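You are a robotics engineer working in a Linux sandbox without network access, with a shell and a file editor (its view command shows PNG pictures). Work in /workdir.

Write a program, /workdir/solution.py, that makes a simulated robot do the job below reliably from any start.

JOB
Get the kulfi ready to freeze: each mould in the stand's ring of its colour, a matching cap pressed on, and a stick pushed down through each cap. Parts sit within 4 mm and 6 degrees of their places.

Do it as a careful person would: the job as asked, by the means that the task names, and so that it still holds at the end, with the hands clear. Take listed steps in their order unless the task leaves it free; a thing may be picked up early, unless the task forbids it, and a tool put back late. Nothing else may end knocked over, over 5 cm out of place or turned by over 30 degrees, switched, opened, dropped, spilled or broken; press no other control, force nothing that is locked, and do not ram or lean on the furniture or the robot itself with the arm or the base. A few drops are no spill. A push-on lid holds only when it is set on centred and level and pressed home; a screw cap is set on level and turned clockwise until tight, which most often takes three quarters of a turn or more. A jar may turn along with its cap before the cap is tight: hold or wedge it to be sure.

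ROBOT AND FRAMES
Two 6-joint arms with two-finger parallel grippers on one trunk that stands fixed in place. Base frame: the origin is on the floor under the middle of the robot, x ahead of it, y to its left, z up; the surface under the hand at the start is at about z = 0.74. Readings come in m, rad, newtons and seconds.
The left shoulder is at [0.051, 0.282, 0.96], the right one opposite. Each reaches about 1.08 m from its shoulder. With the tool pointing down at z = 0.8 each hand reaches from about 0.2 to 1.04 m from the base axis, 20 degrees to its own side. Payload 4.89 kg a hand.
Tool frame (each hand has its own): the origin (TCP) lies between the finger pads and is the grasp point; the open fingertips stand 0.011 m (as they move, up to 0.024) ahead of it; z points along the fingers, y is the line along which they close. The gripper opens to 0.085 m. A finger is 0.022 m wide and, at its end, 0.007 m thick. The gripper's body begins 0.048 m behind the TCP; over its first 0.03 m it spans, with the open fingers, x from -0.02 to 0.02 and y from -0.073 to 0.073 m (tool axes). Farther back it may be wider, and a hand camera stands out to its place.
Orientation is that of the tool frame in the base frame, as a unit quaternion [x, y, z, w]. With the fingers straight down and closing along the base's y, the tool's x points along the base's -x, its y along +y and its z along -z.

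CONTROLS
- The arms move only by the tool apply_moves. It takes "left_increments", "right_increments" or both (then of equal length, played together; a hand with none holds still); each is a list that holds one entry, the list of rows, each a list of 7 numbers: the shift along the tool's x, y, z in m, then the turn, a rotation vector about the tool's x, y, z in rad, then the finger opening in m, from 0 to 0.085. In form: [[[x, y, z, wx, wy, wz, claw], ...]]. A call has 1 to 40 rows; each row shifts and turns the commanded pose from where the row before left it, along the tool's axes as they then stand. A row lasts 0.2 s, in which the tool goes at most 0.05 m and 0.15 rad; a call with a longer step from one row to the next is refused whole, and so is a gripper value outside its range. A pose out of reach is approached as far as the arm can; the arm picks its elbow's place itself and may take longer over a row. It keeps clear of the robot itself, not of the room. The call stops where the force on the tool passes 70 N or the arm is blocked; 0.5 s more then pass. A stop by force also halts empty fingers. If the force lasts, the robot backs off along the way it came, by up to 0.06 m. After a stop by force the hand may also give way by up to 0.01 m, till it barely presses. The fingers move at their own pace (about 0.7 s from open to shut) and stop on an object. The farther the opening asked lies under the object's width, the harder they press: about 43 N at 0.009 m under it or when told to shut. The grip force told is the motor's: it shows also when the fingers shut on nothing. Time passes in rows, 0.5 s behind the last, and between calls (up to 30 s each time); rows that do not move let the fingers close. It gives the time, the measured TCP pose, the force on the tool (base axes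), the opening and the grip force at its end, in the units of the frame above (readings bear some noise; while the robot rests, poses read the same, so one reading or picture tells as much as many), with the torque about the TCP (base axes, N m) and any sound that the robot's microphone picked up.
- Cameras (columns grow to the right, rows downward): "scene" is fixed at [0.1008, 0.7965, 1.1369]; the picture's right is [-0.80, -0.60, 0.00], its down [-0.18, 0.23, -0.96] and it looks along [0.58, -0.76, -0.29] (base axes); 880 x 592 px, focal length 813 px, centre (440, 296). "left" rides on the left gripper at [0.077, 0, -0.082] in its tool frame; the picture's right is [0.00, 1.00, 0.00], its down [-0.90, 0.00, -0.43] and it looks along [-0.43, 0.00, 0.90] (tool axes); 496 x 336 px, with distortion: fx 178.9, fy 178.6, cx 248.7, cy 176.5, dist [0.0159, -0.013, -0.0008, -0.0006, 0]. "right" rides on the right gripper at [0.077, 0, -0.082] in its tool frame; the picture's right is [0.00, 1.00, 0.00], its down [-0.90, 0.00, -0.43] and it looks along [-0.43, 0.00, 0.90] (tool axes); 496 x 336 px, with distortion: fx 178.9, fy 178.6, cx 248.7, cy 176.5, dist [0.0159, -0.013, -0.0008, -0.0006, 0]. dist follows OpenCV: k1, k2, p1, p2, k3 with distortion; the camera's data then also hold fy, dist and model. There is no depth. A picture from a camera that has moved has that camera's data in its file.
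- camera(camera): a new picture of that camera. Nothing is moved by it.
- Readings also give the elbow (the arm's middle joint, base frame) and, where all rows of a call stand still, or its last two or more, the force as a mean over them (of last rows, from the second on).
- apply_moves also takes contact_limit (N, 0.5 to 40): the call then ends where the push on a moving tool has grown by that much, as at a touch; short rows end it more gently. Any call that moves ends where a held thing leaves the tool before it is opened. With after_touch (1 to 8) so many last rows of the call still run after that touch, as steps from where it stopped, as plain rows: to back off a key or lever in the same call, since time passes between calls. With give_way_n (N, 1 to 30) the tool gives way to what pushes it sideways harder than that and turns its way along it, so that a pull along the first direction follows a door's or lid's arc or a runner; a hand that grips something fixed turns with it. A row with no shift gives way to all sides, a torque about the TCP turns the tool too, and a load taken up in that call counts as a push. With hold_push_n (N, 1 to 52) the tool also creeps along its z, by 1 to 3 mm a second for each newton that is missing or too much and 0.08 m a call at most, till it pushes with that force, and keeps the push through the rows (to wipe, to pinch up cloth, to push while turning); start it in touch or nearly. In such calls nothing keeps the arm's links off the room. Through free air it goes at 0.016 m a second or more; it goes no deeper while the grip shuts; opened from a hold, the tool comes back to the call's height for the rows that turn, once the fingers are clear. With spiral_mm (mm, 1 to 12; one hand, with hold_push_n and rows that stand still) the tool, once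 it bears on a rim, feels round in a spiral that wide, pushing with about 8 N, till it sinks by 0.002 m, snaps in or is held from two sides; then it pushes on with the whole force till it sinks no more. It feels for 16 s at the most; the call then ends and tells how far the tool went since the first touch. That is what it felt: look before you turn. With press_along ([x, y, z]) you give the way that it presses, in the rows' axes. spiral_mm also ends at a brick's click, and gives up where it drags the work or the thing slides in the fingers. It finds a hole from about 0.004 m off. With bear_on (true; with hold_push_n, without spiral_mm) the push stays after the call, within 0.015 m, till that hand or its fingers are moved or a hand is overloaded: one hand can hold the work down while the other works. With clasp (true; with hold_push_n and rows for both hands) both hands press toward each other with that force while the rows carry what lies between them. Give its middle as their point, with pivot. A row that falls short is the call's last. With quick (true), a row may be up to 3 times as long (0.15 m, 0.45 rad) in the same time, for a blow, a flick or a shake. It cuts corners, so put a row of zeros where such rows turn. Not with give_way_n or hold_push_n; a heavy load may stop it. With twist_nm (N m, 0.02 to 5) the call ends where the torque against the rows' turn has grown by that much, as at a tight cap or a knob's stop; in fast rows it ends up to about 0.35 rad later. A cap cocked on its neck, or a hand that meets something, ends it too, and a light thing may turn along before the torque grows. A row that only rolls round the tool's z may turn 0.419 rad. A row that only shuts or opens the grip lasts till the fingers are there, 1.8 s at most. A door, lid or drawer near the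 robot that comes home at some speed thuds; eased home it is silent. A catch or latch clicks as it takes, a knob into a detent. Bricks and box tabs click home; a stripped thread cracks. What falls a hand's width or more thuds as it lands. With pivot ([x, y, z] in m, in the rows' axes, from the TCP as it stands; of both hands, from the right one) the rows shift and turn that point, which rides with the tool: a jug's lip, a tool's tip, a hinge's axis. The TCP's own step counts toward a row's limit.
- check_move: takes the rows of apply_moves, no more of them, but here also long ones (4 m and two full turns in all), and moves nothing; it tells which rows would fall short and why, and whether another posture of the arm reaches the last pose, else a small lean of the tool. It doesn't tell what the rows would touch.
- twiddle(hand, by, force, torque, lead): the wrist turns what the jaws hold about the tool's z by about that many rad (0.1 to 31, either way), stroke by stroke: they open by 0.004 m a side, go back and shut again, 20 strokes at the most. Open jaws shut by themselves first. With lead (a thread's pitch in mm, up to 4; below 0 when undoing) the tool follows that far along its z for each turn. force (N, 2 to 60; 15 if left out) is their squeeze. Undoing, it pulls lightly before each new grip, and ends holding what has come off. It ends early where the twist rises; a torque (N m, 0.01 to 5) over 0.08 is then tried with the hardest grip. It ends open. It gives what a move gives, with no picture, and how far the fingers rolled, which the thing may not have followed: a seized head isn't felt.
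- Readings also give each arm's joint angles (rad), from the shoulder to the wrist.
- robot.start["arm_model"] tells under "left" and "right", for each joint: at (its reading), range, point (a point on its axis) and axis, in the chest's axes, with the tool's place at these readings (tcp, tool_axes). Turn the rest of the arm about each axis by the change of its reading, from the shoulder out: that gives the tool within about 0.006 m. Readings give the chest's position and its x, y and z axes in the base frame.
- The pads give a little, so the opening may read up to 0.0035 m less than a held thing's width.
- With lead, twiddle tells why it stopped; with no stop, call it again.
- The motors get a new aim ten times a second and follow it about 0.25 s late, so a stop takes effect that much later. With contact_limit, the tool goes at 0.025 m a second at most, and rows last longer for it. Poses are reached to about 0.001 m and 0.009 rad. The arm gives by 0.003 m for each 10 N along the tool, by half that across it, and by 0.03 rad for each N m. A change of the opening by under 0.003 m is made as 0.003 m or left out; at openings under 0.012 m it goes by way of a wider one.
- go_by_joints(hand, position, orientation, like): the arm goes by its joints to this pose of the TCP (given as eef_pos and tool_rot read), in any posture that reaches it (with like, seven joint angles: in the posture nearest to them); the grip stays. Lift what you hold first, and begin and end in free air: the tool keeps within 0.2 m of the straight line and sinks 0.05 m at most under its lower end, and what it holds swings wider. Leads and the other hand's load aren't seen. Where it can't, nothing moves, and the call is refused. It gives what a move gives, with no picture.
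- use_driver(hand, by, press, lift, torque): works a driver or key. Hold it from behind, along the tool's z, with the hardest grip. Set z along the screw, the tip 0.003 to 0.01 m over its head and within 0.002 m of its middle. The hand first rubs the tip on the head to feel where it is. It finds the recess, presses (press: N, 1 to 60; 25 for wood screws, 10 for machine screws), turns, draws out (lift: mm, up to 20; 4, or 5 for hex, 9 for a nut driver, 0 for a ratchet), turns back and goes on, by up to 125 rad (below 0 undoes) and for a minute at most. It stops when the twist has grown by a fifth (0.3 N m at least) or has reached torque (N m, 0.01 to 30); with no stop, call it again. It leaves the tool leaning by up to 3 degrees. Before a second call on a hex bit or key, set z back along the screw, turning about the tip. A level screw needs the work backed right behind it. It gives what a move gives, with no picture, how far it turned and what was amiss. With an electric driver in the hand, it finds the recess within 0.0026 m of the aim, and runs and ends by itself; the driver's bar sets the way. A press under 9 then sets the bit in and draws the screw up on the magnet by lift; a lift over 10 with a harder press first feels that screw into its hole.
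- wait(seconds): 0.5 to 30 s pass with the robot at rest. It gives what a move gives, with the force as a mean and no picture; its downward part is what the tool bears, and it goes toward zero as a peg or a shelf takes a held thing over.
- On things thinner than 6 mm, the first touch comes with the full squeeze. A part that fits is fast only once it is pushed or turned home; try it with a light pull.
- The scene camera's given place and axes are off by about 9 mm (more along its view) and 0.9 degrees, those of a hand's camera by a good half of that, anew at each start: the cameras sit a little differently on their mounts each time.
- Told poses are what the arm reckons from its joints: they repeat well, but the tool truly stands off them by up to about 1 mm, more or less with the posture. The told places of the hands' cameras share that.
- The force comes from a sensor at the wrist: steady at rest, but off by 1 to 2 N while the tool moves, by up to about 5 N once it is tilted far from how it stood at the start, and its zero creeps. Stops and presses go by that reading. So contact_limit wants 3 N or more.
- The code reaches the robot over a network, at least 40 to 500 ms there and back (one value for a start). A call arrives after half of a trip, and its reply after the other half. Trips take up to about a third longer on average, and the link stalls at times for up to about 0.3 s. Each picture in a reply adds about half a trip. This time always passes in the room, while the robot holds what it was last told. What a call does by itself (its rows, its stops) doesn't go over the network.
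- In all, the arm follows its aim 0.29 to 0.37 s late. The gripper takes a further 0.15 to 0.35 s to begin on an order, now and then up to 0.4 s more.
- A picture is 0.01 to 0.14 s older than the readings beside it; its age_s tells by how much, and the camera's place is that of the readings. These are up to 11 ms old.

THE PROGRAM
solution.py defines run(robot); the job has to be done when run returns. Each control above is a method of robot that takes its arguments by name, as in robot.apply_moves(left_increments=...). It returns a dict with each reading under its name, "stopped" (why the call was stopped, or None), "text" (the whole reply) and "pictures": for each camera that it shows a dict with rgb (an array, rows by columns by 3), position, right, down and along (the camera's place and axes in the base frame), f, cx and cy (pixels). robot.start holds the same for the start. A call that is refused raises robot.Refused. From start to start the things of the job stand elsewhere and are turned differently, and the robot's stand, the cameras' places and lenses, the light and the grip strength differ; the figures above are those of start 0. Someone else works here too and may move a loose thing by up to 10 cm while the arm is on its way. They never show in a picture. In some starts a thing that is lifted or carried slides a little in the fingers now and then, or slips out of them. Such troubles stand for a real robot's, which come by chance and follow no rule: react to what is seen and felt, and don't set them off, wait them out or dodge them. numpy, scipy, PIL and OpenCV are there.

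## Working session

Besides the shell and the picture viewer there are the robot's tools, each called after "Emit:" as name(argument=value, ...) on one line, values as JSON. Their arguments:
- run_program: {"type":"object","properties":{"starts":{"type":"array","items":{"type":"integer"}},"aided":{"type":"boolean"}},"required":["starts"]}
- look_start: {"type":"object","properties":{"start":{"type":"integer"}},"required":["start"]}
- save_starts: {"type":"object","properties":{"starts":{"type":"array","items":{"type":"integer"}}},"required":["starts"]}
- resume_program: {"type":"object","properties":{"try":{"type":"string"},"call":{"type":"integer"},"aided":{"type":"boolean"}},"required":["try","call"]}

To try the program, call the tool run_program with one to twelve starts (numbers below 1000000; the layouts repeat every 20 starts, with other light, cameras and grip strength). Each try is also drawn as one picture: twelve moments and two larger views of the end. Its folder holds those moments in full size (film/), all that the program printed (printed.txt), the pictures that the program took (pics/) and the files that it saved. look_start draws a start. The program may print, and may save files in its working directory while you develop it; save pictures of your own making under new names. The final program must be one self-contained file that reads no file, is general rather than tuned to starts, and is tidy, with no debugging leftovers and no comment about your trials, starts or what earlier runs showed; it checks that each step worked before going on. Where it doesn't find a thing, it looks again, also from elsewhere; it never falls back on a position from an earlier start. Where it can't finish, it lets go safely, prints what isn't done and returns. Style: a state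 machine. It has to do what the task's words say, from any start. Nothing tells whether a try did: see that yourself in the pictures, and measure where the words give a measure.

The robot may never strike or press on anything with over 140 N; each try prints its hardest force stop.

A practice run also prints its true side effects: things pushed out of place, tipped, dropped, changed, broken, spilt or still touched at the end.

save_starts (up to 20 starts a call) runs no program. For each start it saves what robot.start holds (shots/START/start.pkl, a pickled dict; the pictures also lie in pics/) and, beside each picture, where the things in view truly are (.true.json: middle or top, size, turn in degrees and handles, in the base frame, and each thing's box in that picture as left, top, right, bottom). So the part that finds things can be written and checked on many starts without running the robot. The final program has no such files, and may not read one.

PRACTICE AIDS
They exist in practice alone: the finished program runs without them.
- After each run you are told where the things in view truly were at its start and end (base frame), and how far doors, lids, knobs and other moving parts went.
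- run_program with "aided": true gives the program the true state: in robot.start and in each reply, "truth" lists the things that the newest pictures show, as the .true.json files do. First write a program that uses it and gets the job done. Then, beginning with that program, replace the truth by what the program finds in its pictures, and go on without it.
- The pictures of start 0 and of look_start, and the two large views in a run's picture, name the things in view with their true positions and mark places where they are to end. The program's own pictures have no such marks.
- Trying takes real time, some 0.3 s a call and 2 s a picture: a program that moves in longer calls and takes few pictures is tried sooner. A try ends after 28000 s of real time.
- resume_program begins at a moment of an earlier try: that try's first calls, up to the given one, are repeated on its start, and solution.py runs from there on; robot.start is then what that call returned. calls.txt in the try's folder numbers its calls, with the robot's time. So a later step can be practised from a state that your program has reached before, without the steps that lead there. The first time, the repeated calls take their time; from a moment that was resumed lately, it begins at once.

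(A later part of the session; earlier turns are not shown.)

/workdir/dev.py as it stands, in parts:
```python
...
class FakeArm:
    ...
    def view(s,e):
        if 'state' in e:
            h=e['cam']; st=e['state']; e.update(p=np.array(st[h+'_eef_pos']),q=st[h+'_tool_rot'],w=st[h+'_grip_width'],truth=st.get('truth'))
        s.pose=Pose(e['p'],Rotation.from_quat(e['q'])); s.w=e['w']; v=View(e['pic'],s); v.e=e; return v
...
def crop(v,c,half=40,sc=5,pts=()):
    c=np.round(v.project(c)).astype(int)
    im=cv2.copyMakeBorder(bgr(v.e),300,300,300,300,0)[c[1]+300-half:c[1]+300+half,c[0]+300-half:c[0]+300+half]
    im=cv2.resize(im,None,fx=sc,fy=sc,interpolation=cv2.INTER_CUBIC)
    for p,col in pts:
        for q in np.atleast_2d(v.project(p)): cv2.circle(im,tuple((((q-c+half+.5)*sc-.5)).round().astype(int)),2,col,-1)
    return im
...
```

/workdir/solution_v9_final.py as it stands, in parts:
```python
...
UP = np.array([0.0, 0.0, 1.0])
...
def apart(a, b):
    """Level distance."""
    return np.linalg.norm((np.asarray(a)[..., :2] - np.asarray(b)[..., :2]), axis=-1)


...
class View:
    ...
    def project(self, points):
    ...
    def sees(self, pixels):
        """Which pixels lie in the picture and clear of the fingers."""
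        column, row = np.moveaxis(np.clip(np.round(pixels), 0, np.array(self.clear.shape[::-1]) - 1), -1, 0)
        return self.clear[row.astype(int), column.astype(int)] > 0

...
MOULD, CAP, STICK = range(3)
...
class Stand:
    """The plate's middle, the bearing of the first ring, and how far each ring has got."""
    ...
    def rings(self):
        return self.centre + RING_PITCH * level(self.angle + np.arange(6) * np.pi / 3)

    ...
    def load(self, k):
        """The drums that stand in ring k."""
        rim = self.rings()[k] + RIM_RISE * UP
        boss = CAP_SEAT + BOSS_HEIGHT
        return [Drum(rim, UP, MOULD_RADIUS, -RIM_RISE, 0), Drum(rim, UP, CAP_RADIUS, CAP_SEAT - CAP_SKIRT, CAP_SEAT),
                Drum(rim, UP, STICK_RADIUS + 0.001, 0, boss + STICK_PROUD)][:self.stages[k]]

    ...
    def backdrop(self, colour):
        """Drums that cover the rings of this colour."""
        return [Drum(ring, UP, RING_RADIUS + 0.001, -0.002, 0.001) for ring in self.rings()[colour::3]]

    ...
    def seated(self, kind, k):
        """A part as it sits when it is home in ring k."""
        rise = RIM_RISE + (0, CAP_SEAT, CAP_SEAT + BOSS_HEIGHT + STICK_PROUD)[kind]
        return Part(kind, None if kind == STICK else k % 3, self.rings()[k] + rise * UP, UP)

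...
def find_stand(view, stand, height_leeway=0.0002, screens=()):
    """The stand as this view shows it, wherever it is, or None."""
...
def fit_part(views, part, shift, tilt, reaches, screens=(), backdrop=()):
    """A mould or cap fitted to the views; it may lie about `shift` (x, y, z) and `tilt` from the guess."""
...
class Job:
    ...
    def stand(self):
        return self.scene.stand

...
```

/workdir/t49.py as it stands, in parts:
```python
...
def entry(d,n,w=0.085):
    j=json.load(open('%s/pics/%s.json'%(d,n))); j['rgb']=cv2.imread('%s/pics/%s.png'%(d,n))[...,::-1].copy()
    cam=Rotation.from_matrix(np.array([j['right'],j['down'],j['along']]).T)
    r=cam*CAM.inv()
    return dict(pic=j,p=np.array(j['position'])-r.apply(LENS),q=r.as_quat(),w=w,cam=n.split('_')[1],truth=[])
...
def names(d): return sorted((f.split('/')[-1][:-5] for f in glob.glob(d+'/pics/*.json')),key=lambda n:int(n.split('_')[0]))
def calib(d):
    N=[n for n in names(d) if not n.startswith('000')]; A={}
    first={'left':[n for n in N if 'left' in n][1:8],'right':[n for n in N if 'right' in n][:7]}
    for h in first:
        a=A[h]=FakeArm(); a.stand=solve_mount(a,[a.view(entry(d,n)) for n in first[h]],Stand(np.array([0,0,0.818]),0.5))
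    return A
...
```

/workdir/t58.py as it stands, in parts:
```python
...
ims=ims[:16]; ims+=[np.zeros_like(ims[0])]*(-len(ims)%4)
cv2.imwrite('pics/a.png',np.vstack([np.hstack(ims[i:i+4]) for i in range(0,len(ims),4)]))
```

Emit:
run_program(starts=[400,401,402,403,405,412])

```text
start 400: the program ran to its end; ended at 1156 s after 551 calls; force stops 0; side effects: none; picture: runs/028_start400/film.png
truly, at the start (base frame, m): round kulfi stand middle [0.58, 0.135, 0.79], turned -88.0 degrees; green kulfi mould middle [0.542, 0.46, 0.795], turned -90.0 degrees; kulfi stick middle [0.69, -0.05, 0.81], turned -90.0 degrees; orange kulfi mould middle [0.627, 0.385, 0.795], turned -90.0 degrees; kulfi stick middle [0.69, -0.086, 0.81], turned -90.0 degrees; pink kulfi mould middle [0.542, 0.31, 0.795], turned -90.0 degrees; kulfi stick middle [0.69, -0.122, 0.81], turned -90.0 degrees; green kulfi mould middle [0.542, 0.385, 0.795], turned -90.0 degrees; kulfi stick middle [0.69, -0.158, 0.81], turned -90.0 degrees; orange kulfi mould middle [0.627, 0.31, 0.795], turned -90.0 degrees; kulfi stick middle [0.69, -0.194, 0.81], turned -90.0 degrees; pink kulfi mould middle [0.627, 0.46, 0.795], turned -90.0 degrees; kulfi stick middle [0.69, -0.23, 0.81], turned -90.0 degrees; green kulfi cap middle [0.514, -0.248, 0.758], turned 156.0 degrees; orange kulfi cap middle [0.589, -0.01, 0.756], turned 72.0 degrees; pink kulfi cap middle [0.527, -0.14, 0.758], turned 90.0 degrees
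truly, at the end (base frame, m): round kulfi stand middle [0.581, 0.132, 0.79], turned -91.0 degrees; green kulfi mould middle [0.581, 0.194, 0.795], turned -179.0 degrees; kulfi stick middle [0.632, 0.1, 0.838], turned -124.0 degrees; orange kulfi mould middle [0.633, 0.1, 0.795], turned -43.0 degrees; kulfi stick middle [0.634, 0.163, 0.838], turned -73.0 degrees; pink kulfi mould middle [0.527, 0.101, 0.795], turned -68.0 degrees; kulfi stick middle [0.525, 0.164, 0.838], turned -124.0 degrees; green kulfi mould middle [0.579, 0.069, 0.795], turned -137.0 degrees; kulfi stick middle [0.58, 0.195, 0.838], turned -123.0 degrees; orange kulfi mould middle [0.526, 0.164, 0.795], turned 10.0 degrees; kulfi stick middle [0.527, 0.102, 0.838], turned -121.0 degrees; pink kulfi mould middle [0.635, 0.162, 0.795], turned -148.0 degrees; kulfi stick middle [0.579, 0.07, 0.838], turned -64.0 degrees; green kulfi cap middle [0.581, 0.194, 0.844], turned -178.0 degrees; orange kulfi cap middle [0.633, 0.1, 0.844], turned 30.0 degrees; pink kulfi cap middle [0.635, 0.162, 0.844], turned 109.0 degrees
Done: six moulds seated, capped and given sticks.

start 401: the program ran to its end; ended at 1073 s after 514 calls; force stops 0; side effects: none; picture: runs/028_start401/film.png
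truly, at the start (base frame, m): round kulfi stand middle [0.58, 0.239, 0.79], turned -90.0 degrees; green kulfi mould middle [0.542, 0.56, 0.795], turned -90.0 degrees; kulfi stick middle [0.69, 0.05, 0.81], turned -90.0 degrees; orange kulfi mould middle [0.627, 0.485, 0.795], turned -90.0 degrees; kulfi stick middle [0.69, 0.014, 0.81], turned -90.0 degrees; pink kulfi mould middle [0.542, 0.41, 0.795], turned -90.0 degrees; kulfi stick middle [0.69, -0.022, 0.81], turned -90.0 degrees; green kulfi mould middle [0.542, 0.485, 0.795], turned -90.0 degrees; kulfi stick middle [0.69, -0.058, 0.81], turned -90.0 degrees; orange kulfi mould middle [0.627, 0.41, 0.795], turned -90.0 degrees; kulfi stick middle [0.69, -0.094, 0.81], turned -90.0 degrees; pink kulfi mould middle [0.627, 0.56, 0.795], turned -90.0 degrees; kulfi stick middle [0.69, -0.13, 0.81], turned -90.0 degrees; green kulfi cap middle [0.48, -0.15, 0.755], turned 116.0 degrees; orange kulfi cap middle [0.643, 0.092, 0.755], turned -72.0 degrees; pink kulfi cap middle [0.497, -0.025, 0.758], turned 161.0 degrees
truly, at the end (base frame, m): round kulfi stand middle [0.582, 0.238, 0.79], turned -92.0 degrees; green kulfi mould middle [0.58, 0.176, 0.795], turned -179.0 degrees; kulfi stick middle [0.579, 0.177, 0.838], turned -84.0 degrees; orange kulfi mould middle [0.635, 0.206, 0.795], turned -59.0 degrees; kulfi stick middle [0.636, 0.268, 0.838], turned -27.0 degrees; pink kulfi mould middle [0.527, 0.21, 0.795], turned -118.0 degrees; kulfi stick middle [0.526, 0.21, 0.838], turned -34.0 degrees; green kulfi mould middle [0.584, 0.301, 0.795], turned -113.0 degrees; kulfi stick middle [0.634, 0.205, 0.838], turned -28.0 degrees; orange kulfi mould middle [0.528, 0.27, 0.795], turned -154.0 degrees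; kulfi stick middle [0.584, 0.302, 0.838], turned -19.0 degrees; pink kulfi mould middle [0.637, 0.267, 0.795], turned -152.0 degrees; kulfi stick middle [0.529, 0.271, 0.838], turned -51.0 degrees; green kulfi cap middle [0.58, 0.176, 0.844], turned 55.0 degrees; orange kulfi cap middle [0.635, 0.206, 0.844], turned -176.0 degrees; pink kulfi cap middle [0.637, 0.267, 0.844], turned -172.0 degrees
Done: six moulds seated, capped and given sticks.

start 402: the program ran to its end; ended at 1098 s after 521 calls; force stops 0; side effects: none; picture: runs/028_start402/film.png
truly, at the start (base frame, m): round kulfi stand middle [0.634, 0.217, 0.79], turned -86.0 degrees; green kulfi mould middle [0.588, 0.566, 0.795], turned -87.0 degrees; kulfi stick middle [0.74, 0.042, 0.81], turned -86.0 degrees; orange kulfi mould middle [0.677, 0.496, 0.795], turned -87.0 degrees; kulfi stick middle [0.743, 0.006, 0.81], turned -86.0 degrees; pink kulfi mould middle [0.596, 0.416, 0.795], turned -87.0 degrees; kulfi stick middle [0.745, -0.029, 0.81], turned -86.0 degrees; green kulfi mould middle [0.592, 0.491, 0.795], turned -87.0 degrees; kulfi stick middle [0.748, -0.065, 0.81], turned -86.0 degrees; orange kulfi mould middle [0.681, 0.421, 0.795], turned -87.0 degrees; kulfi stick middle [0.75, -0.101, 0.81], turned -86.0 degrees; pink kulfi mould middle [0.673, 0.571, 0.795], turned -87.0 degrees; kulfi stick middle [0.753, -0.137, 0.81], turned -86.0 degrees; green kulfi cap middle [0.589, -0.137, 0.758], turned 94.0 degrees; orange kulfi cap middle [0.669, 0.021, 0.758], turned 139.0 degrees; pink kulfi cap middle [0.584, -0.059, 0.758], turned 94.0 degrees
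truly, at the end (base frame, m): round kulfi stand middle [0.63, 0.218, 0.79], turned -92.0 degrees; green kulfi mould middle [0.627, 0.156, 0.795], turned -177.0 degrees; kulfi stick middle [0.627, 0.156, 0.838], turned -37.0 degrees; orange kulfi mould middle [0.682, 0.185, 0.795], turned -89.0 degrees; kulfi stick middle [0.631, 0.281, 0.838], turned -24.0 degrees; pink kulfi mould middle [0.574, 0.188, 0.795], turned -55.0 degrees; kulfi stick middle [0.575, 0.189, 0.838], turned -31.0 degrees; green kulfi mould middle [0.631, 0.28, 0.795], turned -147.0 degrees; kulfi stick middle [0.682, 0.185, 0.838], turned -26.0 degrees; orange kulfi mould middle [0.578, 0.25, 0.795], turned -22.0 degrees; kulfi stick middle [0.579, 0.25, 0.838], turned -22.0 degrees; pink kulfi mould middle [0.684, 0.247, 0.795], turned -139.0 degrees; kulfi stick middle [0.683, 0.248, 0.838], turned -61.0 degrees; green kulfi cap middle [0.627, 0.156, 0.844], turned 16.0 degrees; orange kulfi cap middle [0.578, 0.25, 0.844], turned -151.0 degrees; pink kulfi cap middle [0.574, 0.188, 0.844], turned -161.0 degrees
Done: six moulds seated, capped and given sticks.

start 403: the program ran to its end; ended at 1136 s after 584 calls; force stops 0; side effects: none; picture: runs/028_start403/film.png
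truly, at the start (base frame, m): round kulfi stand middle [0.544, 0.154, 0.79], turned -92.0 degrees; green kulfi mould middle [0.542, 0.51, 0.795], turned -90.0 degrees; kulfi stick middle [0.69, 0.0, 0.81], turned -90.0 degrees; orange kulfi mould middle [0.627, 0.435, 0.795], turned -90.0 degrees; kulfi stick middle [0.69, -0.036, 0.81], turned -90.0 degrees; pink kulfi mould middle [0.542, 0.36, 0.795], turned -90.0 degrees; kulfi stick middle [0.69, -0.072, 0.81], turned -90.0 degrees; green kulfi mould middle [0.542, 0.435, 0.795], turned -90.0 degrees; kulfi stick middle [0.69, -0.108, 0.81], turned -90.0 degrees; orange kulfi mould middle [0.627, 0.36, 0.795], turned -90.0 degrees; kulfi stick middle [0.69, -0.144, 0.81], turned -90.0 degrees; pink kulfi mould middle [0.627, 0.51, 0.795], turned -90.0 degrees; kulfi stick middle [0.69, -0.18, 0.81], turned -90.0 degrees; green kulfi cap middle [0.491, -0.204, 0.755], turned 113.0 degrees; orange kulfi cap middle [0.607, -0.012, 0.758], turned 90.0 degrees; pink kulfi cap middle [0.514, -0.086, 0.758], turned -147.0 degrees
truly, at the end (base frame, m): round kulfi stand middle [0.545, 0.155, 0.79], turned -93.0 degrees; green kulfi mould middle [0.542, 0.094, 0.795], turned 178.0 degrees; kulfi stick middle [0.492, 0.188, 0.838], turned -114.0 degrees; orange kulfi mould middle [0.493, 0.188, 0.795], turned 164.0 degrees; kulfi stick middle [0.546, 0.216, 0.838], turned -115.0 degrees; pink kulfi mould middle [0.489, 0.128, 0.795], turned -105.0 degrees; kulfi stick middle [0.599, 0.183, 0.838], turned -117.0 degrees; green kulfi mould middle [0.547, 0.216, 0.795], turned -175.0 degrees; kulfi stick middle [0.595, 0.12, 0.838], turned -50.0 degrees; orange kulfi mould middle [0.596, 0.12, 0.795], turned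 -144.0 degrees; kulfi stick middle [0.488, 0.129, 0.838], turned -96.0 degrees; pink kulfi mould middle [0.599, 0.183, 0.795], turned -153.0 degrees; kulfi stick middle [0.542, 0.093, 0.838], turned -111.0 degrees; green kulfi cap middle [0.542, 0.094, 0.844], turned 131.0 degrees; orange kulfi cap middle [0.493, 0.188, 0.844], turned 91.0 degrees; pink kulfi cap middle [0.599, 0.183, 0.844], turned -136.0 degrees
grasp: the part slipped out of the right hand
push_stick: the stick missed the hole in the cap
push_stick: the stick missed the hole in the cap
Done: six moulds seated, capped and given sticks.

start 405: the program ran to its end; ended at 2119 s after 872 calls; force stops 0; side effects: none; picture: runs/028_start405/film.png
truly, at the start (base frame, m): round kulfi stand middle [0.688, 0.147, 0.79], turned -87.0 degrees; green kulfi mould middle [0.634, 0.465, 0.795], turned -86.0 degrees; kulfi stick middle [0.79, -0.05, 0.81], turned -90.0 degrees; orange kulfi mould middle [0.725, 0.397, 0.795], turned -86.0 degrees; kulfi stick middle [0.79, -0.086, 0.81], turned -90.0 degrees; pink kulfi mould middle [0.646, 0.315, 0.795], turned -86.0 degrees; kulfi stick middle [0.79, -0.122, 0.81], turned -90.0 degrees; green kulfi mould middle [0.64, 0.39, 0.795], turned -86.0 degrees; kulfi stick middle [0.79, -0.158, 0.81], turned -90.0 degrees; orange kulfi mould middle [0.73, 0.322, 0.795], turned -86.0 degrees; kulfi stick middle [0.79, -0.194, 0.81], turned -90.0 degrees; pink kulfi mould middle [0.719, 0.471, 0.795], turned -86.0 degrees; kulfi stick middle [0.79, -0.23, 0.81], turned -90.0 degrees; green kulfi cap middle [0.837, -0.173, 0.755], turned 82.0 degrees; orange kulfi cap middle [0.718, -0.007, 0.755], turned 5.0 degrees; pink kulfi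 cap middle [0.792, 0.0, 0.754], turned 89.0 degrees
truly, at the end (base frame, m): round kulfi stand middle [0.689, 0.149, 0.79], turned -93.0 degrees; green kulfi mould middle [0.691, 0.212, 0.795], turned -130.0 degrees; kulfi stick middle [0.69, 0.212, 0.838], turned -31.0 degrees; orange kulfi mould middle [0.638, 0.182, 0.795], turned -171.0 degrees; kulfi stick middle [0.743, 0.179, 0.838], turned -30.0 degrees; pink kulfi mould middle [0.632, 0.121, 0.795], turned -65.0 degrees; kulfi stick middle [0.741, 0.115, 0.838], turned -35.0 degrees; green kulfi mould middle [0.684, 0.087, 0.795], turned -91.0 degrees; kulfi stick middle [0.683, 0.088, 0.838], turned -71.0 degrees; orange kulfi mould middle [0.741, 0.115, 0.795], turned -154.0 degrees; kulfi stick middle [0.638, 0.182, 0.838], turned -67.0 degrees; pink kulfi mould middle [0.743, 0.179, 0.795], turned -149.0 degrees; kulfi stick middle [0.632, 0.121, 0.838], turned -61.0 degrees; green kulfi cap middle [0.691, 0.212, 0.844], turned 143.0 degrees; orange kulfi cap middle [0.741, 0.115, 0.844], turned -92.0 degrees; pink kulfi cap middle [0.743, 0.179, 0.844], turned -174.0 degrees
examine: the orange cap does not stand where it was seen
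grasp: the right hand fell short of its goal
grasp: the part slipped out of the left hand
carry: the part slipped out of the right hand
check: the stick is not seen in its ring
carry: the part slipped out of the left hand
check: the stick is not seen in its ring
Done: six moulds seated, capped and given sticks.

start 412: the program ran to its end; ended at 1173 s after 556 calls; force stops 0; side effects: none; picture: runs/028_start412/film.png
truly, at the start (base frame, m): round kulfi stand middle [0.725, 0.187, 0.79], turned -91.0 degrees; green kulfi mould middle [0.692, 0.51, 0.795], turned -90.0 degrees; kulfi stick middle [0.845, -0.005, 0.81], turned -91.0 degrees; orange kulfi mould middle [0.777, 0.435, 0.795], turned -90.0 degrees; kulfi stick middle [0.844, -0.041, 0.81], turned -91.0 degrees; pink kulfi mould middle [0.692, 0.36, 0.795], turned -90.0 degrees; kulfi stick middle [0.844, -0.077, 0.81], turned -91.0 degrees; green kulfi mould middle [0.692, 0.435, 0.795], turned -90.0 degrees; kulfi stick middle [0.843, -0.113, 0.81], turned -91.0 degrees; orange kulfi mould middle [0.777, 0.36, 0.795], turned -90.0 degrees; kulfi stick middle [0.843, -0.149, 0.81], turned -91.0 degrees; pink kulfi mould middle [0.777, 0.51, 0.795], turned -90.0 degrees; kulfi stick middle [0.842, -0.185, 0.81], turned -91.0 degrees; green kulfi cap middle [0.624, -0.196, 0.755], turned 113.0 degrees; orange kulfi cap middle [0.796, -0.02, 0.758], turned 156.0 degrees; pink kulfi cap middle [0.664, -0.058, 0.758], turned 174.0 degrees
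truly, at the end (base frame, m): round kulfi stand middle [0.727, 0.188, 0.79], turned -92.0 degrees; green kulfi mould middle [0.728, 0.25, 0.795], turned -142.0 degrees; kulfi stick middle [0.78, 0.154, 0.838], turned -49.0 degrees; orange kulfi mould middle [0.78, 0.154, 0.795], turned -50.0 degrees; kulfi stick middle [0.728, 0.251, 0.838], turned -45.0 degrees; pink kulfi mould middle [0.672, 0.158, 0.795], turned -62.0 degrees; kulfi stick middle [0.783, 0.216, 0.838], turned -30.0 degrees; green kulfi mould middle [0.724, 0.125, 0.795], turned -174.0 degrees; kulfi stick middle [0.675, 0.221, 0.838], turned -29.0 degrees; orange kulfi mould middle [0.675, 0.22, 0.795], turned 0.0 degrees; kulfi stick middle [0.724, 0.125, 0.838], turned -49.0 degrees; pink kulfi mould middle [0.783, 0.217, 0.795], turned -147.0 degrees; kulfi stick middle [0.672, 0.158, 0.838], turned -62.0 degrees; green kulfi cap middle [0.728, 0.25, 0.844], turned 133.0 degrees; orange kulfi cap middle [0.78, 0.154, 0.844], turned -132.0 degrees; pink kulfi cap middle [0.783, 0.217, 0.844], turned -172.0 degrees
Done: six moulds seated, capped and given sticks.
```

Emit:
run_program(starts=[404,411,414,417,418,419])

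```text
start 404: the program ran to its end; ended at 1234 s after 616 calls; force stops 0; side effects: none; picture: runs/029_start404/film.png
truly, at the start (base frame, m): round kulfi stand middle [0.581, 0.184, 0.79], turned -89.0 degrees; green kulfi mould middle [0.536, 0.522, 0.795], turned -89.0 degrees; kulfi stick middle [0.691, -0.005, 0.81], turned -91.0 degrees; orange kulfi mould middle [0.623, 0.449, 0.795], turned -89.0 degrees; kulfi stick middle [0.69, -0.041, 0.81], turned -91.0 degrees; pink kulfi mould middle [0.539, 0.372, 0.795], turned -89.0 degrees; kulfi stick middle [0.69, -0.077, 0.81], turned -91.0 degrees; green kulfi mould middle [0.538, 0.447, 0.795], turned -89.0 degrees; kulfi stick middle [0.689, -0.113, 0.81], turned -91.0 degrees; orange kulfi mould middle [0.624, 0.374, 0.795], turned -89.0 degrees; kulfi stick middle [0.688, -0.149, 0.81], turned -91.0 degrees; pink kulfi mould middle [0.621, 0.524, 0.795], turned -89.0 degrees; kulfi stick middle [0.687, -0.185, 0.81], turned -91.0 degrees; green kulfi cap middle [0.482, -0.211, 0.755], turned 66.0 degrees; orange kulfi cap middle [0.641, 0.005, 0.758], turned -67.0 degrees; pink kulfi cap middle [0.531, -0.115, 0.758], turned 70.0 degrees
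truly, at the end (base frame, m): round kulfi stand middle [0.583, 0.184, 0.79], turned -89.0 degrees; green kulfi mould middle [0.58, 0.245, 0.795], turned -123.0 degrees; kulfi stick middle [0.585, 0.121, 0.838], turned -108.0 degrees; orange kulfi mould middle [0.529, 0.214, 0.795], turned 169.0 degrees; kulfi stick middle [0.637, 0.154, 0.839], turned -122.0 degrees; pink kulfi mould middle [0.53, 0.15, 0.795], turned -96.0 degrees; kulfi stick middle [0.529, 0.214, 0.838], turned -112.0 degrees; green kulfi mould middle [0.585, 0.122, 0.795], turned -179.0 degrees; kulfi stick middle [0.58, 0.244, 0.838], turned -66.0 degrees; orange kulfi mould middle [0.636, 0.153, 0.795], turned 178.0 degrees; kulfi stick middle [0.53, 0.15, 0.838], turned -124.0 degrees; pink kulfi mould middle [0.635, 0.216, 0.795], turned -150.0 degrees; kulfi stick middle [0.634, 0.216, 0.838], turned -64.0 degrees; green kulfi cap middle [0.585, 0.122, 0.844], turned 127.0 degrees; orange kulfi cap middle [0.529, 0.214, 0.844], turned 65.0 degrees; pink kulfi cap middle [0.635, 0.216, 0.844], turned 62.0 degrees
grasp: the part slipped out of the left hand
carry: the part slipped out of the right hand
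check: the pink cap is not seen in its ring
Done: six moulds seated, capped and given sticks.

start 411: the program ran to its end; ended at 1302 s after 523 calls; force stops 0; side effects: none; picture: runs/029_start411/film.png
truly, at the start (base frame, m): round kulfi stand middle [0.715, 0.308, 0.79], turned -92.0 degrees; green kulfi mould middle [0.694, 0.615, 0.795], turned -88.0 degrees; kulfi stick middle [0.84, 0.1, 0.81], turned -90.0 degrees; orange kulfi mould middle [0.783, 0.544, 0.795], turned -88.0 degrees; kulfi stick middle [0.84, 0.064, 0.81], turned -90.0 degrees; pink kulfi mould middle [0.701, 0.465, 0.795], turned -88.0 degrees; kulfi stick middle [0.84, 0.028, 0.81], turned -90.0 degrees; green kulfi mould middle [0.698, 0.54, 0.795], turned -88.0 degrees; kulfi stick middle [0.84, -0.008, 0.81], turned -90.0 degrees; orange kulfi mould middle [0.786, 0.469, 0.795], turned -88.0 degrees; kulfi stick middle [0.84, -0.044, 0.81], turned -90.0 degrees; pink kulfi mould middle [0.779, 0.619, 0.795], turned -88.0 degrees; kulfi stick middle [0.84, -0.08, 0.81], turned -90.0 degrees; green kulfi cap middle [0.664, -0.081, 0.758], turned 102.0 degrees; orange kulfi cap middle [0.762, 0.125, 0.758], turned 26.0 degrees; pink kulfi cap middle [0.677, 0.01, 0.758], turned 90.0 degrees
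truly, at the end (base frame, m): round kulfi stand middle [0.719, 0.306, 0.79], turned -96.0 degrees; green kulfi mould middle [0.725, 0.367, 0.795], turned -143.0 degrees; kulfi stick middle [0.668, 0.343, 0.838], turned -16.0 degrees; orange kulfi mould middle [0.668, 0.342, 0.795], turned -109.0 degrees; kulfi stick middle [0.774, 0.331, 0.838], turned -29.0 degrees; pink kulfi mould middle [0.663, 0.281, 0.795], turned -156.0 degrees; kulfi stick middle [0.664, 0.281, 0.838], turned -46.0 degrees; green kulfi mould middle [0.712, 0.245, 0.795], turned -164.0 degrees; kulfi stick middle [0.726, 0.367, 0.838], turned -18.0 degrees; orange kulfi mould middle [0.768, 0.27, 0.795], turned -47.0 degrees; kulfi stick middle [0.711, 0.245, 0.838], turned -45.0 degrees; pink kulfi mould middle [0.775, 0.331, 0.795], turned -158.0 degrees; kulfi stick middle [0.769, 0.27, 0.838], turned -59.0 degrees; green kulfi cap middle [0.712, 0.245, 0.844], turned 127.0 degrees; orange kulfi cap middle [0.768, 0.27, 0.844], turned 60.0 degrees; pink kulfi cap middle [0.663, 0.281, 0.844], turned 103.0 degrees
Done: six moulds seated, capped and given sticks.

start 414: the program ran to its end; ended at 1297 s after 602 calls; force stops 0; side effects: none; picture: runs/029_start414/film.png
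truly, at the start (base frame, m): round kulfi stand middle [0.614, 0.16, 0.79], turned -78.0 degrees; green kulfi mould middle [0.591, 0.517, 0.795], turned -89.0 degrees; kulfi stick middle [0.722, -0.007, 0.81], turned -78.0 degrees; orange kulfi mould middle [0.677, 0.444, 0.795], turned -89.0 degrees; kulfi stick middle [0.73, -0.043, 0.81], turned -78.0 degrees; pink kulfi mould middle [0.593, 0.367, 0.795], turned -89.0 degrees; kulfi stick middle [0.738, -0.078, 0.81], turned -78.0 degrees; green kulfi mould middle [0.592, 0.442, 0.795], turned -89.0 degrees; kulfi stick middle [0.745, -0.113, 0.81], turned -78.0 degrees; orange kulfi mould middle [0.678, 0.369, 0.795], turned -89.0 degrees; kulfi stick middle [0.753, -0.148, 0.81], turned -78.0 degrees; pink kulfi mould middle [0.676, 0.519, 0.795], turned -89.0 degrees; kulfi stick middle [0.761, -0.183, 0.81], turned -78.0 degrees; green kulfi cap middle [0.599, -0.206, 0.758], turned 102.0 degrees; orange kulfi cap middle [0.677, -0.032, 0.758], turned -160.0 degrees; pink kulfi cap middle [0.546, -0.139, 0.758], turned 16.0 degrees
truly, at the end (base frame, m): round kulfi stand middle [0.619, 0.163, 0.79], turned -82.0 degrees; green kulfi mould middle [0.609, 0.223, 0.795], turned -169.0 degrees; kulfi stick middle [0.561, 0.185, 0.838], turned -119.0 degrees; orange kulfi mould middle [0.676, 0.14, 0.795], turned 166.0 degrees; kulfi stick middle [0.57, 0.123, 0.838], turned -120.0 degrees; pink kulfi mould middle [0.57, 0.124, 0.795], turned -88.0 degrees; kulfi stick middle [0.629, 0.1, 0.838], turned -123.0 degrees; green kulfi mould middle [0.629, 0.101, 0.795], turned -160.0 degrees; kulfi stick middle [0.676, 0.14, 0.838], turned -120.0 degrees; orange kulfi mould middle [0.561, 0.186, 0.795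], turned -144.0 degrees; kulfi stick middle [0.61, 0.222, 0.838], turned -110.0 degrees; pink kulfi mould middle [0.668, 0.201, 0.795], turned -137.0 degrees; kulfi stick middle [0.668, 0.201, 0.838], turned -35.0 degrees; green kulfi cap middle [0.629, 0.101, 0.844], turned 96.0 degrees; orange kulfi cap middle [0.676, 0.14, 0.844], turned -146.0 degrees; pink kulfi cap middle [0.57, 0.124, 0.844], turned 57.0 degrees
examine: the green cap does not stand where it was seen
Done: six moulds seated, capped and given sticks.

start 417: the program ran to its end; ended at 1244 s after 536 calls; force stops 0; side effects: none; picture: runs/029_start417/film.png
truly, at the start (base frame, m): round kulfi stand middle [0.654, 0.219, 0.79], turned -99.0 degrees; green kulfi mould middle [0.642, 0.56, 0.795], turned -90.0 degrees; kulfi stick middle [0.797, 0.05, 0.81], turned -87.0 degrees; orange kulfi mould middle [0.727, 0.485, 0.795], turned -90.0 degrees; kulfi stick middle [0.798, 0.014, 0.81], turned -87.0 degrees; pink kulfi mould middle [0.642, 0.41, 0.795], turned -90.0 degrees; kulfi stick middle [0.8, -0.022, 0.81], turned -87.0 degrees; green kulfi mould middle [0.642, 0.485, 0.795], turned -90.0 degrees; kulfi stick middle [0.802, -0.058, 0.81], turned -87.0 degrees; orange kulfi mould middle [0.727, 0.41, 0.795], turned -90.0 degrees; kulfi stick middle [0.804, -0.094, 0.81], turned -87.0 degrees; pink kulfi mould middle [0.727, 0.56, 0.795], turned -90.0 degrees; kulfi stick middle [0.806, -0.13, 0.81], turned -87.0 degrees; green kulfi cap middle [0.641, -0.172, 0.757], turned 77.0 degrees; orange kulfi cap middle [0.739, 0.059, 0.758], turned -80.0 degrees; pink kulfi cap middle [0.625, -0.041, 0.758], turned -165.0 degrees
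truly, at the end (base frame, m): round kulfi stand middle [0.653, 0.219, 0.79], turned -108.0 degrees; green kulfi mould middle [0.634, 0.161, 0.795], turned -123.0 degrees; kulfi stick middle [0.671, 0.279, 0.838], turned -27.0 degrees; orange kulfi mould middle [0.693, 0.173, 0.795], turned -170.0 degrees; kulfi stick middle [0.713, 0.233, 0.838], turned -29.0 degrees; pink kulfi mould middle [0.713, 0.232, 0.795], turned -142.0 degrees; kulfi stick middle [0.611, 0.266, 0.838], turned -41.0 degrees; green kulfi mould middle [0.672, 0.279, 0.795], turned 177.0 degrees; kulfi stick middle [0.693, 0.174, 0.838], turned -30.0 degrees; orange kulfi mould middle [0.611, 0.265, 0.795], turned -56.0 degrees; kulfi stick middle [0.634, 0.161, 0.838], turned -46.0 degrees; pink kulfi mould middle [0.592, 0.207, 0.795], turned -164.0 degrees; kulfi stick middle [0.593, 0.207, 0.838], turned -72.0 degrees; green kulfi cap middle [0.634, 0.161, 0.844], turned -30.0 degrees; orange kulfi cap middle [0.693, 0.173, 0.844], turned -136.0 degrees; pink kulfi cap middle [0.713, 0.232, 0.844], turned -133.0 degrees
carry: the held orange cap is not to be seen
carry: the held orange cap is not to be seen
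push_stick: the stick missed the hole in the cap
Done: six moulds seated, capped and given sticks.

start 418: the program ran to its end; ended at 1118 s after 537 calls; force stops 0; side effects: none; picture: runs/029_start418/film.png
truly, at the start (base frame, m): round kulfi stand middle [0.598, 0.186, 0.79], turned -104.0 degrees; green kulfi mould middle [0.591, 0.51, 0.795], turned -89.0 degrees; kulfi stick middle [0.74, 0.0, 0.81], turned -90.0 degrees; orange kulfi mould middle [0.677, 0.436, 0.795], turned -89.0 degrees; kulfi stick middle [0.74, -0.036, 0.81], turned -90.0 degrees; pink kulfi mould middle [0.593, 0.36, 0.795], turned -89.0 degrees; kulfi stick middle [0.74, -0.072, 0.81], turned -90.0 degrees; green kulfi mould middle [0.592, 0.435, 0.795], turned -89.0 degrees; kulfi stick middle [0.74, -0.108, 0.81], turned -90.0 degrees; orange kulfi mould middle [0.678, 0.361, 0.795], turned -89.0 degrees; kulfi stick middle [0.74, -0.144, 0.81], turned -90.0 degrees; pink kulfi mould middle [0.676, 0.511, 0.795], turned -89.0 degrees; kulfi stick middle [0.74, -0.18, 0.81], turned -90.0 degrees; green kulfi cap middle [0.581, -0.214, 0.757], turned -140.0 degrees; orange kulfi cap middle [0.655, 0.007, 0.758], turned -85.0 degrees; pink kulfi cap middle [0.577, -0.09, 0.758], turned 90.0 degrees
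truly, at the end (base frame, m): round kulfi stand middle [0.599, 0.187, 0.79], turned -104.0 degrees; green kulfi mould middle [0.583, 0.127, 0.795], turned 171.0 degrees; kulfi stick middle [0.582, 0.126, 0.838], turned -120.0 degrees; orange kulfi mould middle [0.554, 0.231, 0.795], turned -157.0 degrees; kulfi stick middle [0.554, 0.231, 0.838], turned -112.0 degrees; pink kulfi mould middle [0.538, 0.17, 0.795], turned -143.0 degrees; kulfi stick middle [0.613, 0.246, 0.838], turned -67.0 degrees; green kulfi mould middle [0.614, 0.246, 0.795], turned -167.0 degrees; kulfi stick middle [0.642, 0.143, 0.838], turned -131.0 degrees; orange kulfi mould middle [0.642, 0.143, 0.795], turned -50.0 degrees; kulfi stick middle [0.538, 0.171, 0.838], turned -122.0 degrees; pink kulfi mould middle [0.658, 0.203, 0.795], turned -162.0 degrees; kulfi stick middle [0.657, 0.203, 0.838], turned -63.0 degrees; green kulfi cap middle [0.614, 0.246, 0.844], turned -154.0 degrees; orange kulfi cap middle [0.554, 0.231, 0.844], turned -32.0 degrees; pink kulfi cap middle [0.658, 0.203, 0.844], turned 112.0 degrees
seat_mould: the part slipped out of the left hand
Done: six moulds seated, capped and given sticks.

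start 419: the program ran to its end; ended at 1324 s after 617 calls; force stops 0; side effects: none; picture: runs/029_start419/film.png
truly, at the start (base frame, m): round kulfi stand middle [0.685, 0.186, 0.79], turned -94.0 degrees; green kulfi mould middle [0.642, 0.51, 0.795], turned -90.0 degrees; kulfi stick middle [0.79, 0.0, 0.81], turned -90.0 degrees; orange kulfi mould middle [0.727, 0.435, 0.795], turned -90.0 degrees; kulfi stick middle [0.79, -0.036, 0.81], turned -90.0 degrees; pink kulfi mould middle [0.642, 0.36, 0.795], turned -90.0 degrees; kulfi stick middle [0.79, -0.072, 0.81], turned -90.0 degrees; green kulfi mould middle [0.642, 0.435, 0.795], turned -90.0 degrees; kulfi stick middle [0.79, -0.108, 0.81], turned -90.0 degrees; orange kulfi mould middle [0.727, 0.36, 0.795], turned -90.0 degrees; kulfi stick middle [0.79, -0.144, 0.81], turned -90.0 degrees; pink kulfi mould middle [0.727, 0.51, 0.795], turned -90.0 degrees; kulfi stick middle [0.79, -0.18, 0.81], turned -90.0 degrees; green kulfi cap middle [0.62, -0.199, 0.758], turned 120.0 degrees; orange kulfi cap middle [0.655, 0.05, 0.754], turned -90.0 degrees; pink kulfi cap middle [0.6, -0.127, 0.758], turned 91.0 degrees
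truly, at the end (base frame, m): round kulfi stand middle [0.687, 0.185, 0.79], turned -100.0 degrees; green kulfi mould middle [0.699, 0.247, 0.795], turned -170.0 degrees; kulfi stick middle [0.698, 0.248, 0.838], turned -15.0 degrees; orange kulfi mould middle [0.734, 0.146, 0.795], turned -104.0 degrees; kulfi stick middle [0.675, 0.124, 0.838], turned -54.0 degrees; pink kulfi mould middle [0.629, 0.163, 0.795], turned -71.0 degrees; kulfi stick middle [0.733, 0.147, 0.838], turned -48.0 degrees; green kulfi mould middle [0.675, 0.124, 0.795], turned -131.0 degrees; kulfi stick middle [0.745, 0.207, 0.838], turned -41.0 degrees; orange kulfi mould middle [0.64, 0.225, 0.795], turned -50.0 degrees; kulfi stick middle [0.639, 0.226, 0.838], turned -41.0 degrees; pink kulfi mould middle [0.745, 0.207, 0.795], turned -151.0 degrees; kulfi stick middle [0.629, 0.163, 0.838], turned -59.0 degrees; green kulfi cap middle [0.675, 0.124, 0.844], turned 36.0 degrees; orange kulfi cap middle [0.734, 0.146, 0.844], turned -92.0 degrees; pink kulfi cap middle [0.745, 0.207, 0.844], turned 118.0 degrees
examine: the pink cap does not stand where it was seen
set_down: the part slipped out of the right hand
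check: the green cap is not seen in its ring
Done: six moulds seated, capped and given sticks.
```

```bash
cd /workdir; ls runs/029_start404 runs/029_start404/film; cmp solution.py solution_v9_final.py && echo same; cat > t60.py <<'E'
from t49 import *
ims=[]
for d in sorted(glob.glob('runs/028_*')+glob.glob('runs/029_*')):
    A=calib(d); N=[n for n in names(d) if 'scene' not in n][-6:]; a=A[N[-1].split('_')[1]]
    V=[a.view(entry(d,n,0.02)) for n in N]
    st=next(filter(None,(find_stand(v,Stand(a.stand.centre,a.stand.angle,[3]*6)) for v in V)))
    out=[]
    for k in range(6):
        nom=st.seated(CAP,k); scr=[x for j in range(6) if j!=k for x in st.load(j)]
        c,fit=fit_part(V,nom,(0.003,0.003,0.003),0.1,(4,3,2,1.5),scr,st.backdrop(k%3))
        out.append('%.1f/%+.1f/%.0f'%(1000*apart(c.head,nom.head),1000*(c.head[2]-nom.head[2]),np.degrees(c.tilt)))
    print(d[-3:],'cap off mm/height mm/tilt deg:',*out)
    v=max(V,key=lambda v:v.sees(v.project(st.rings()+0.05*UP)).sum()-1e-3*np.linalg.norm(v.project(st.centre)-[248,120]))
    im=crop(v,st.centre+0.04*UP,110,2); cv2.putText(im,d[-3:],(5,24),0,0.8,(0,0,255),2); ims.append(im)
cv2.imwrite('pics/a.png',np.vstack([np.hstack(ims[i:i+4]) for i in range(0,12,4)]))
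E
python t60.py
```

```text
runs/029_start404:
calls.txt
film
film.png
pics
printed.txt
solution.py

runs/029_start404/film:
00_0s.png
01_34s.png
02_73s.png
03_124s.png
04_184s.png
05_277s.png
06_395s.png
07_549s.png
08_768s.png
09_899s.png
10_1057s.png
11_1234s.png
same
400 cap off mm/height mm/tilt deg: 0.8/-0.7/2 1.5/-1.3/1 1.8/-1.0/1 0.9/-1.1/1 1.3/-2.7/4 1.3/-1.4/1
401 cap off mm/height mm/tilt deg: 0.6/-0.6/2 0.9/-0.9/2 1.6/-0.7/2 0.8/-0.7/0 0.4/-1.7/0 0.5/-2.1/2
402 cap off mm/height mm/tilt deg: 0.7/-0.6/0 1.0/-1.0/1 1.0/-0.9/1 0.8/-1.3/0 1.3/-2.4/4 1.0/-2.2/4
403 cap off mm/height mm/tilt deg: 0.1/-0.3/1 1.2/-0.7/2 0.9/-0.5/1 1.1/-1.2/1 0.7/-1.5/2 1.7/-1.4/2
405 cap off mm/height mm/tilt deg: 1.1/-0.3/0 1.5/-0.9/2 1.5/-0.7/0 1.2/-0.8/1 1.7/-1.9/2 0.7/-1.0/1
412 cap off mm/height mm/tilt deg: 1.5/-0.3/1 1.1/-1.5/1 0.3/-1.2/1 0.8/-1.4/1 1.5/-2.4/3 2.0/-1.2/0
404 cap off mm/height mm/tilt deg: 1.1/-0.0/1 1.5/-0.7/2 1.0/-0.8/0 1.5/-1.2/0 0.8/-0.6/0 1.3/-0.7/1
411 cap off mm/height mm/tilt deg: 0.8/-0.8/1 1.0/-0.4/2 0.5/-1.0/1 0.6/-0.6/0 1.8/-2.0/4 1.4/-0.9/1
414 cap off mm/height mm/tilt deg: 0.4/-0.1/1 1.4/-0.5/2 0.7/-1.0/0 0.6/-1.3/0 1.1/-1.0/1 0.8/-1.5/3
417 cap off mm/height mm/tilt deg: 0.8/-1.0/1 1.4/-1.2/2 1.2/-0.9/1 0.3/-0.5/2 0.5/-1.1/3 1.7/-2.4/5
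418 cap off mm/height mm/tilt deg: 1.7/-0.7/1 1.7/-1.1/1 0.9/-0.7/1 1.4/-0.7/1 1.5/-1.4/1 1.9/-1.3/1
419 cap off mm/height mm/tilt deg: 0.6/-0.7/2 0.8/-1.1/0 0.6/-1.0/1 1.3/-1.5/0 1.4/-2.4/5 0.9/-1.4/2
```

View /workdir/pics/a.png

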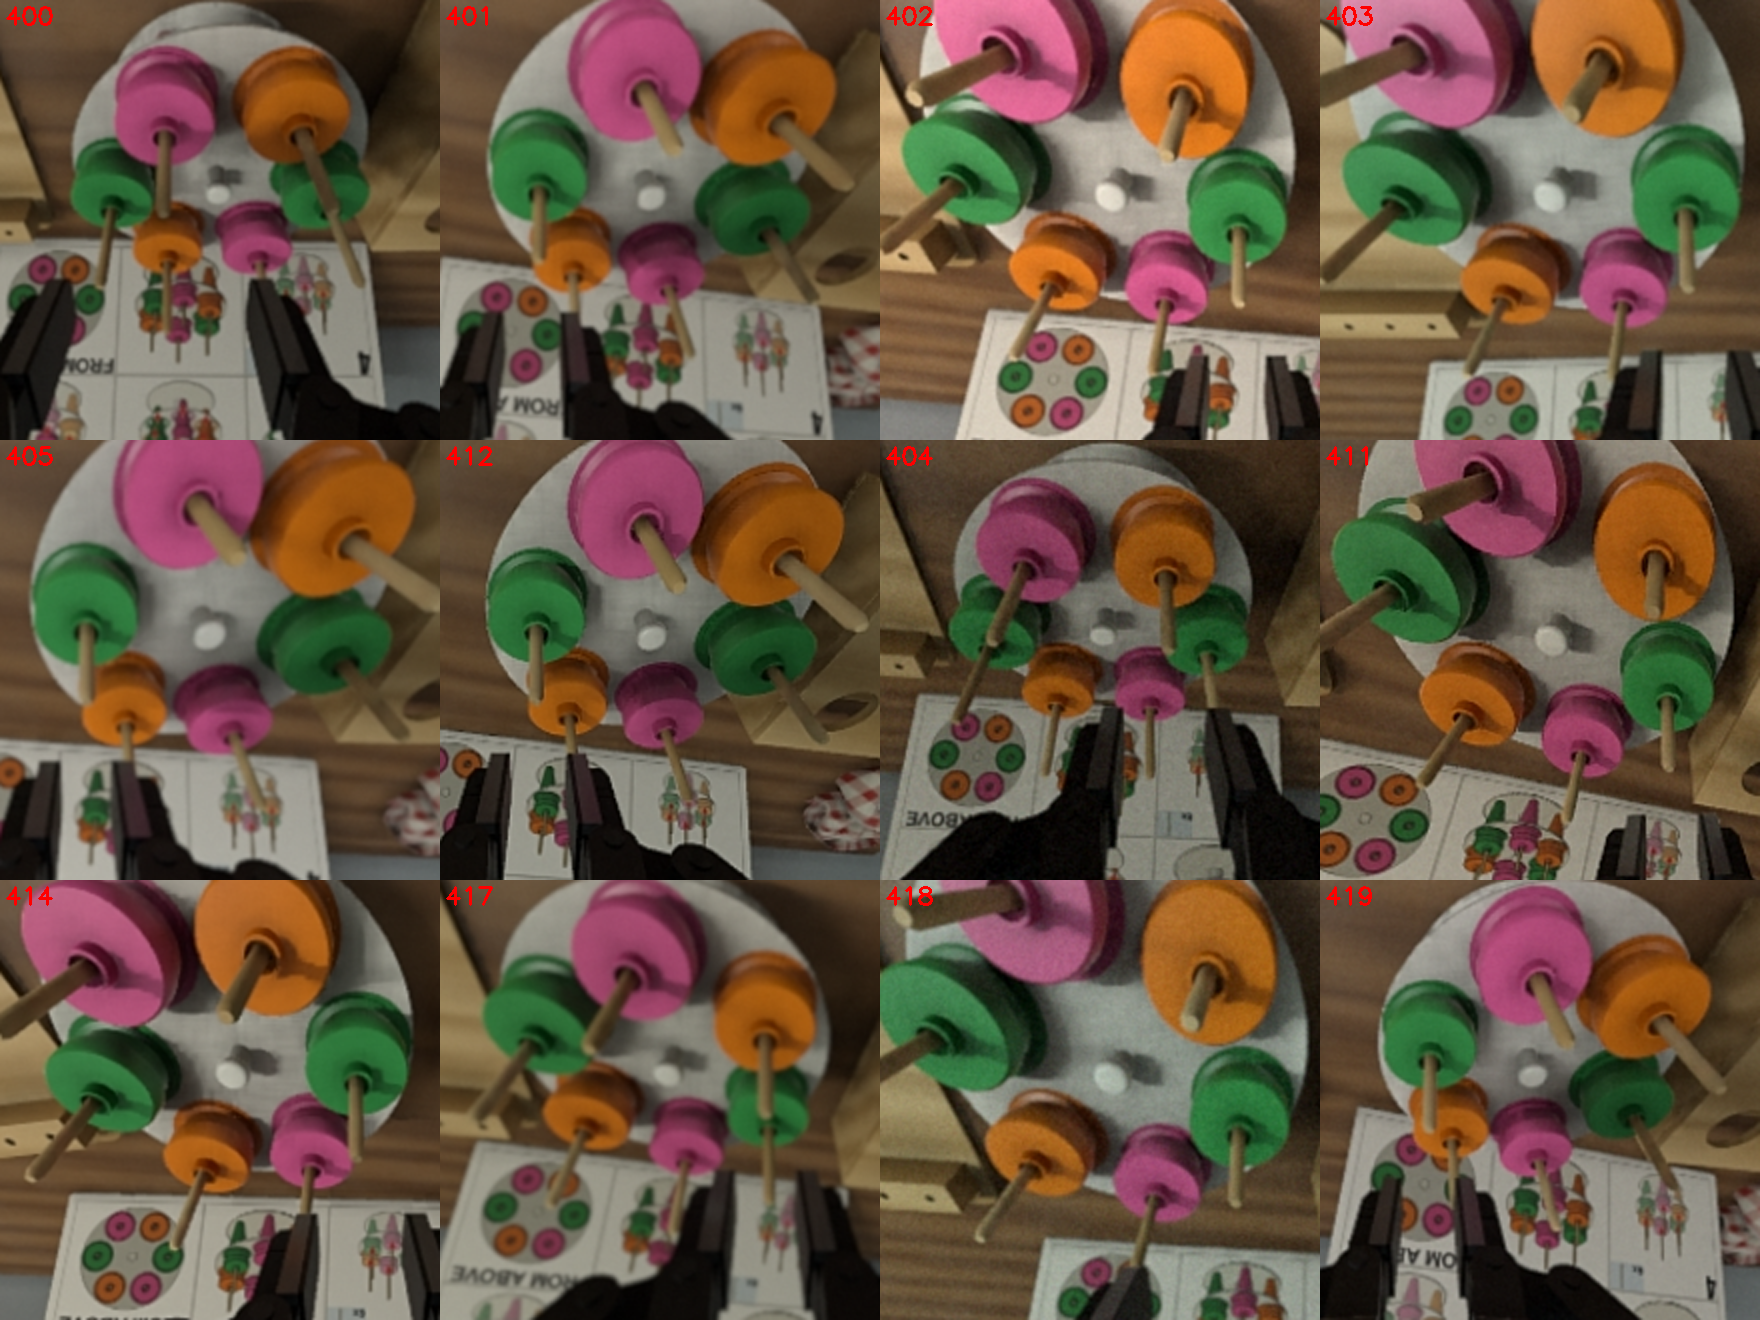

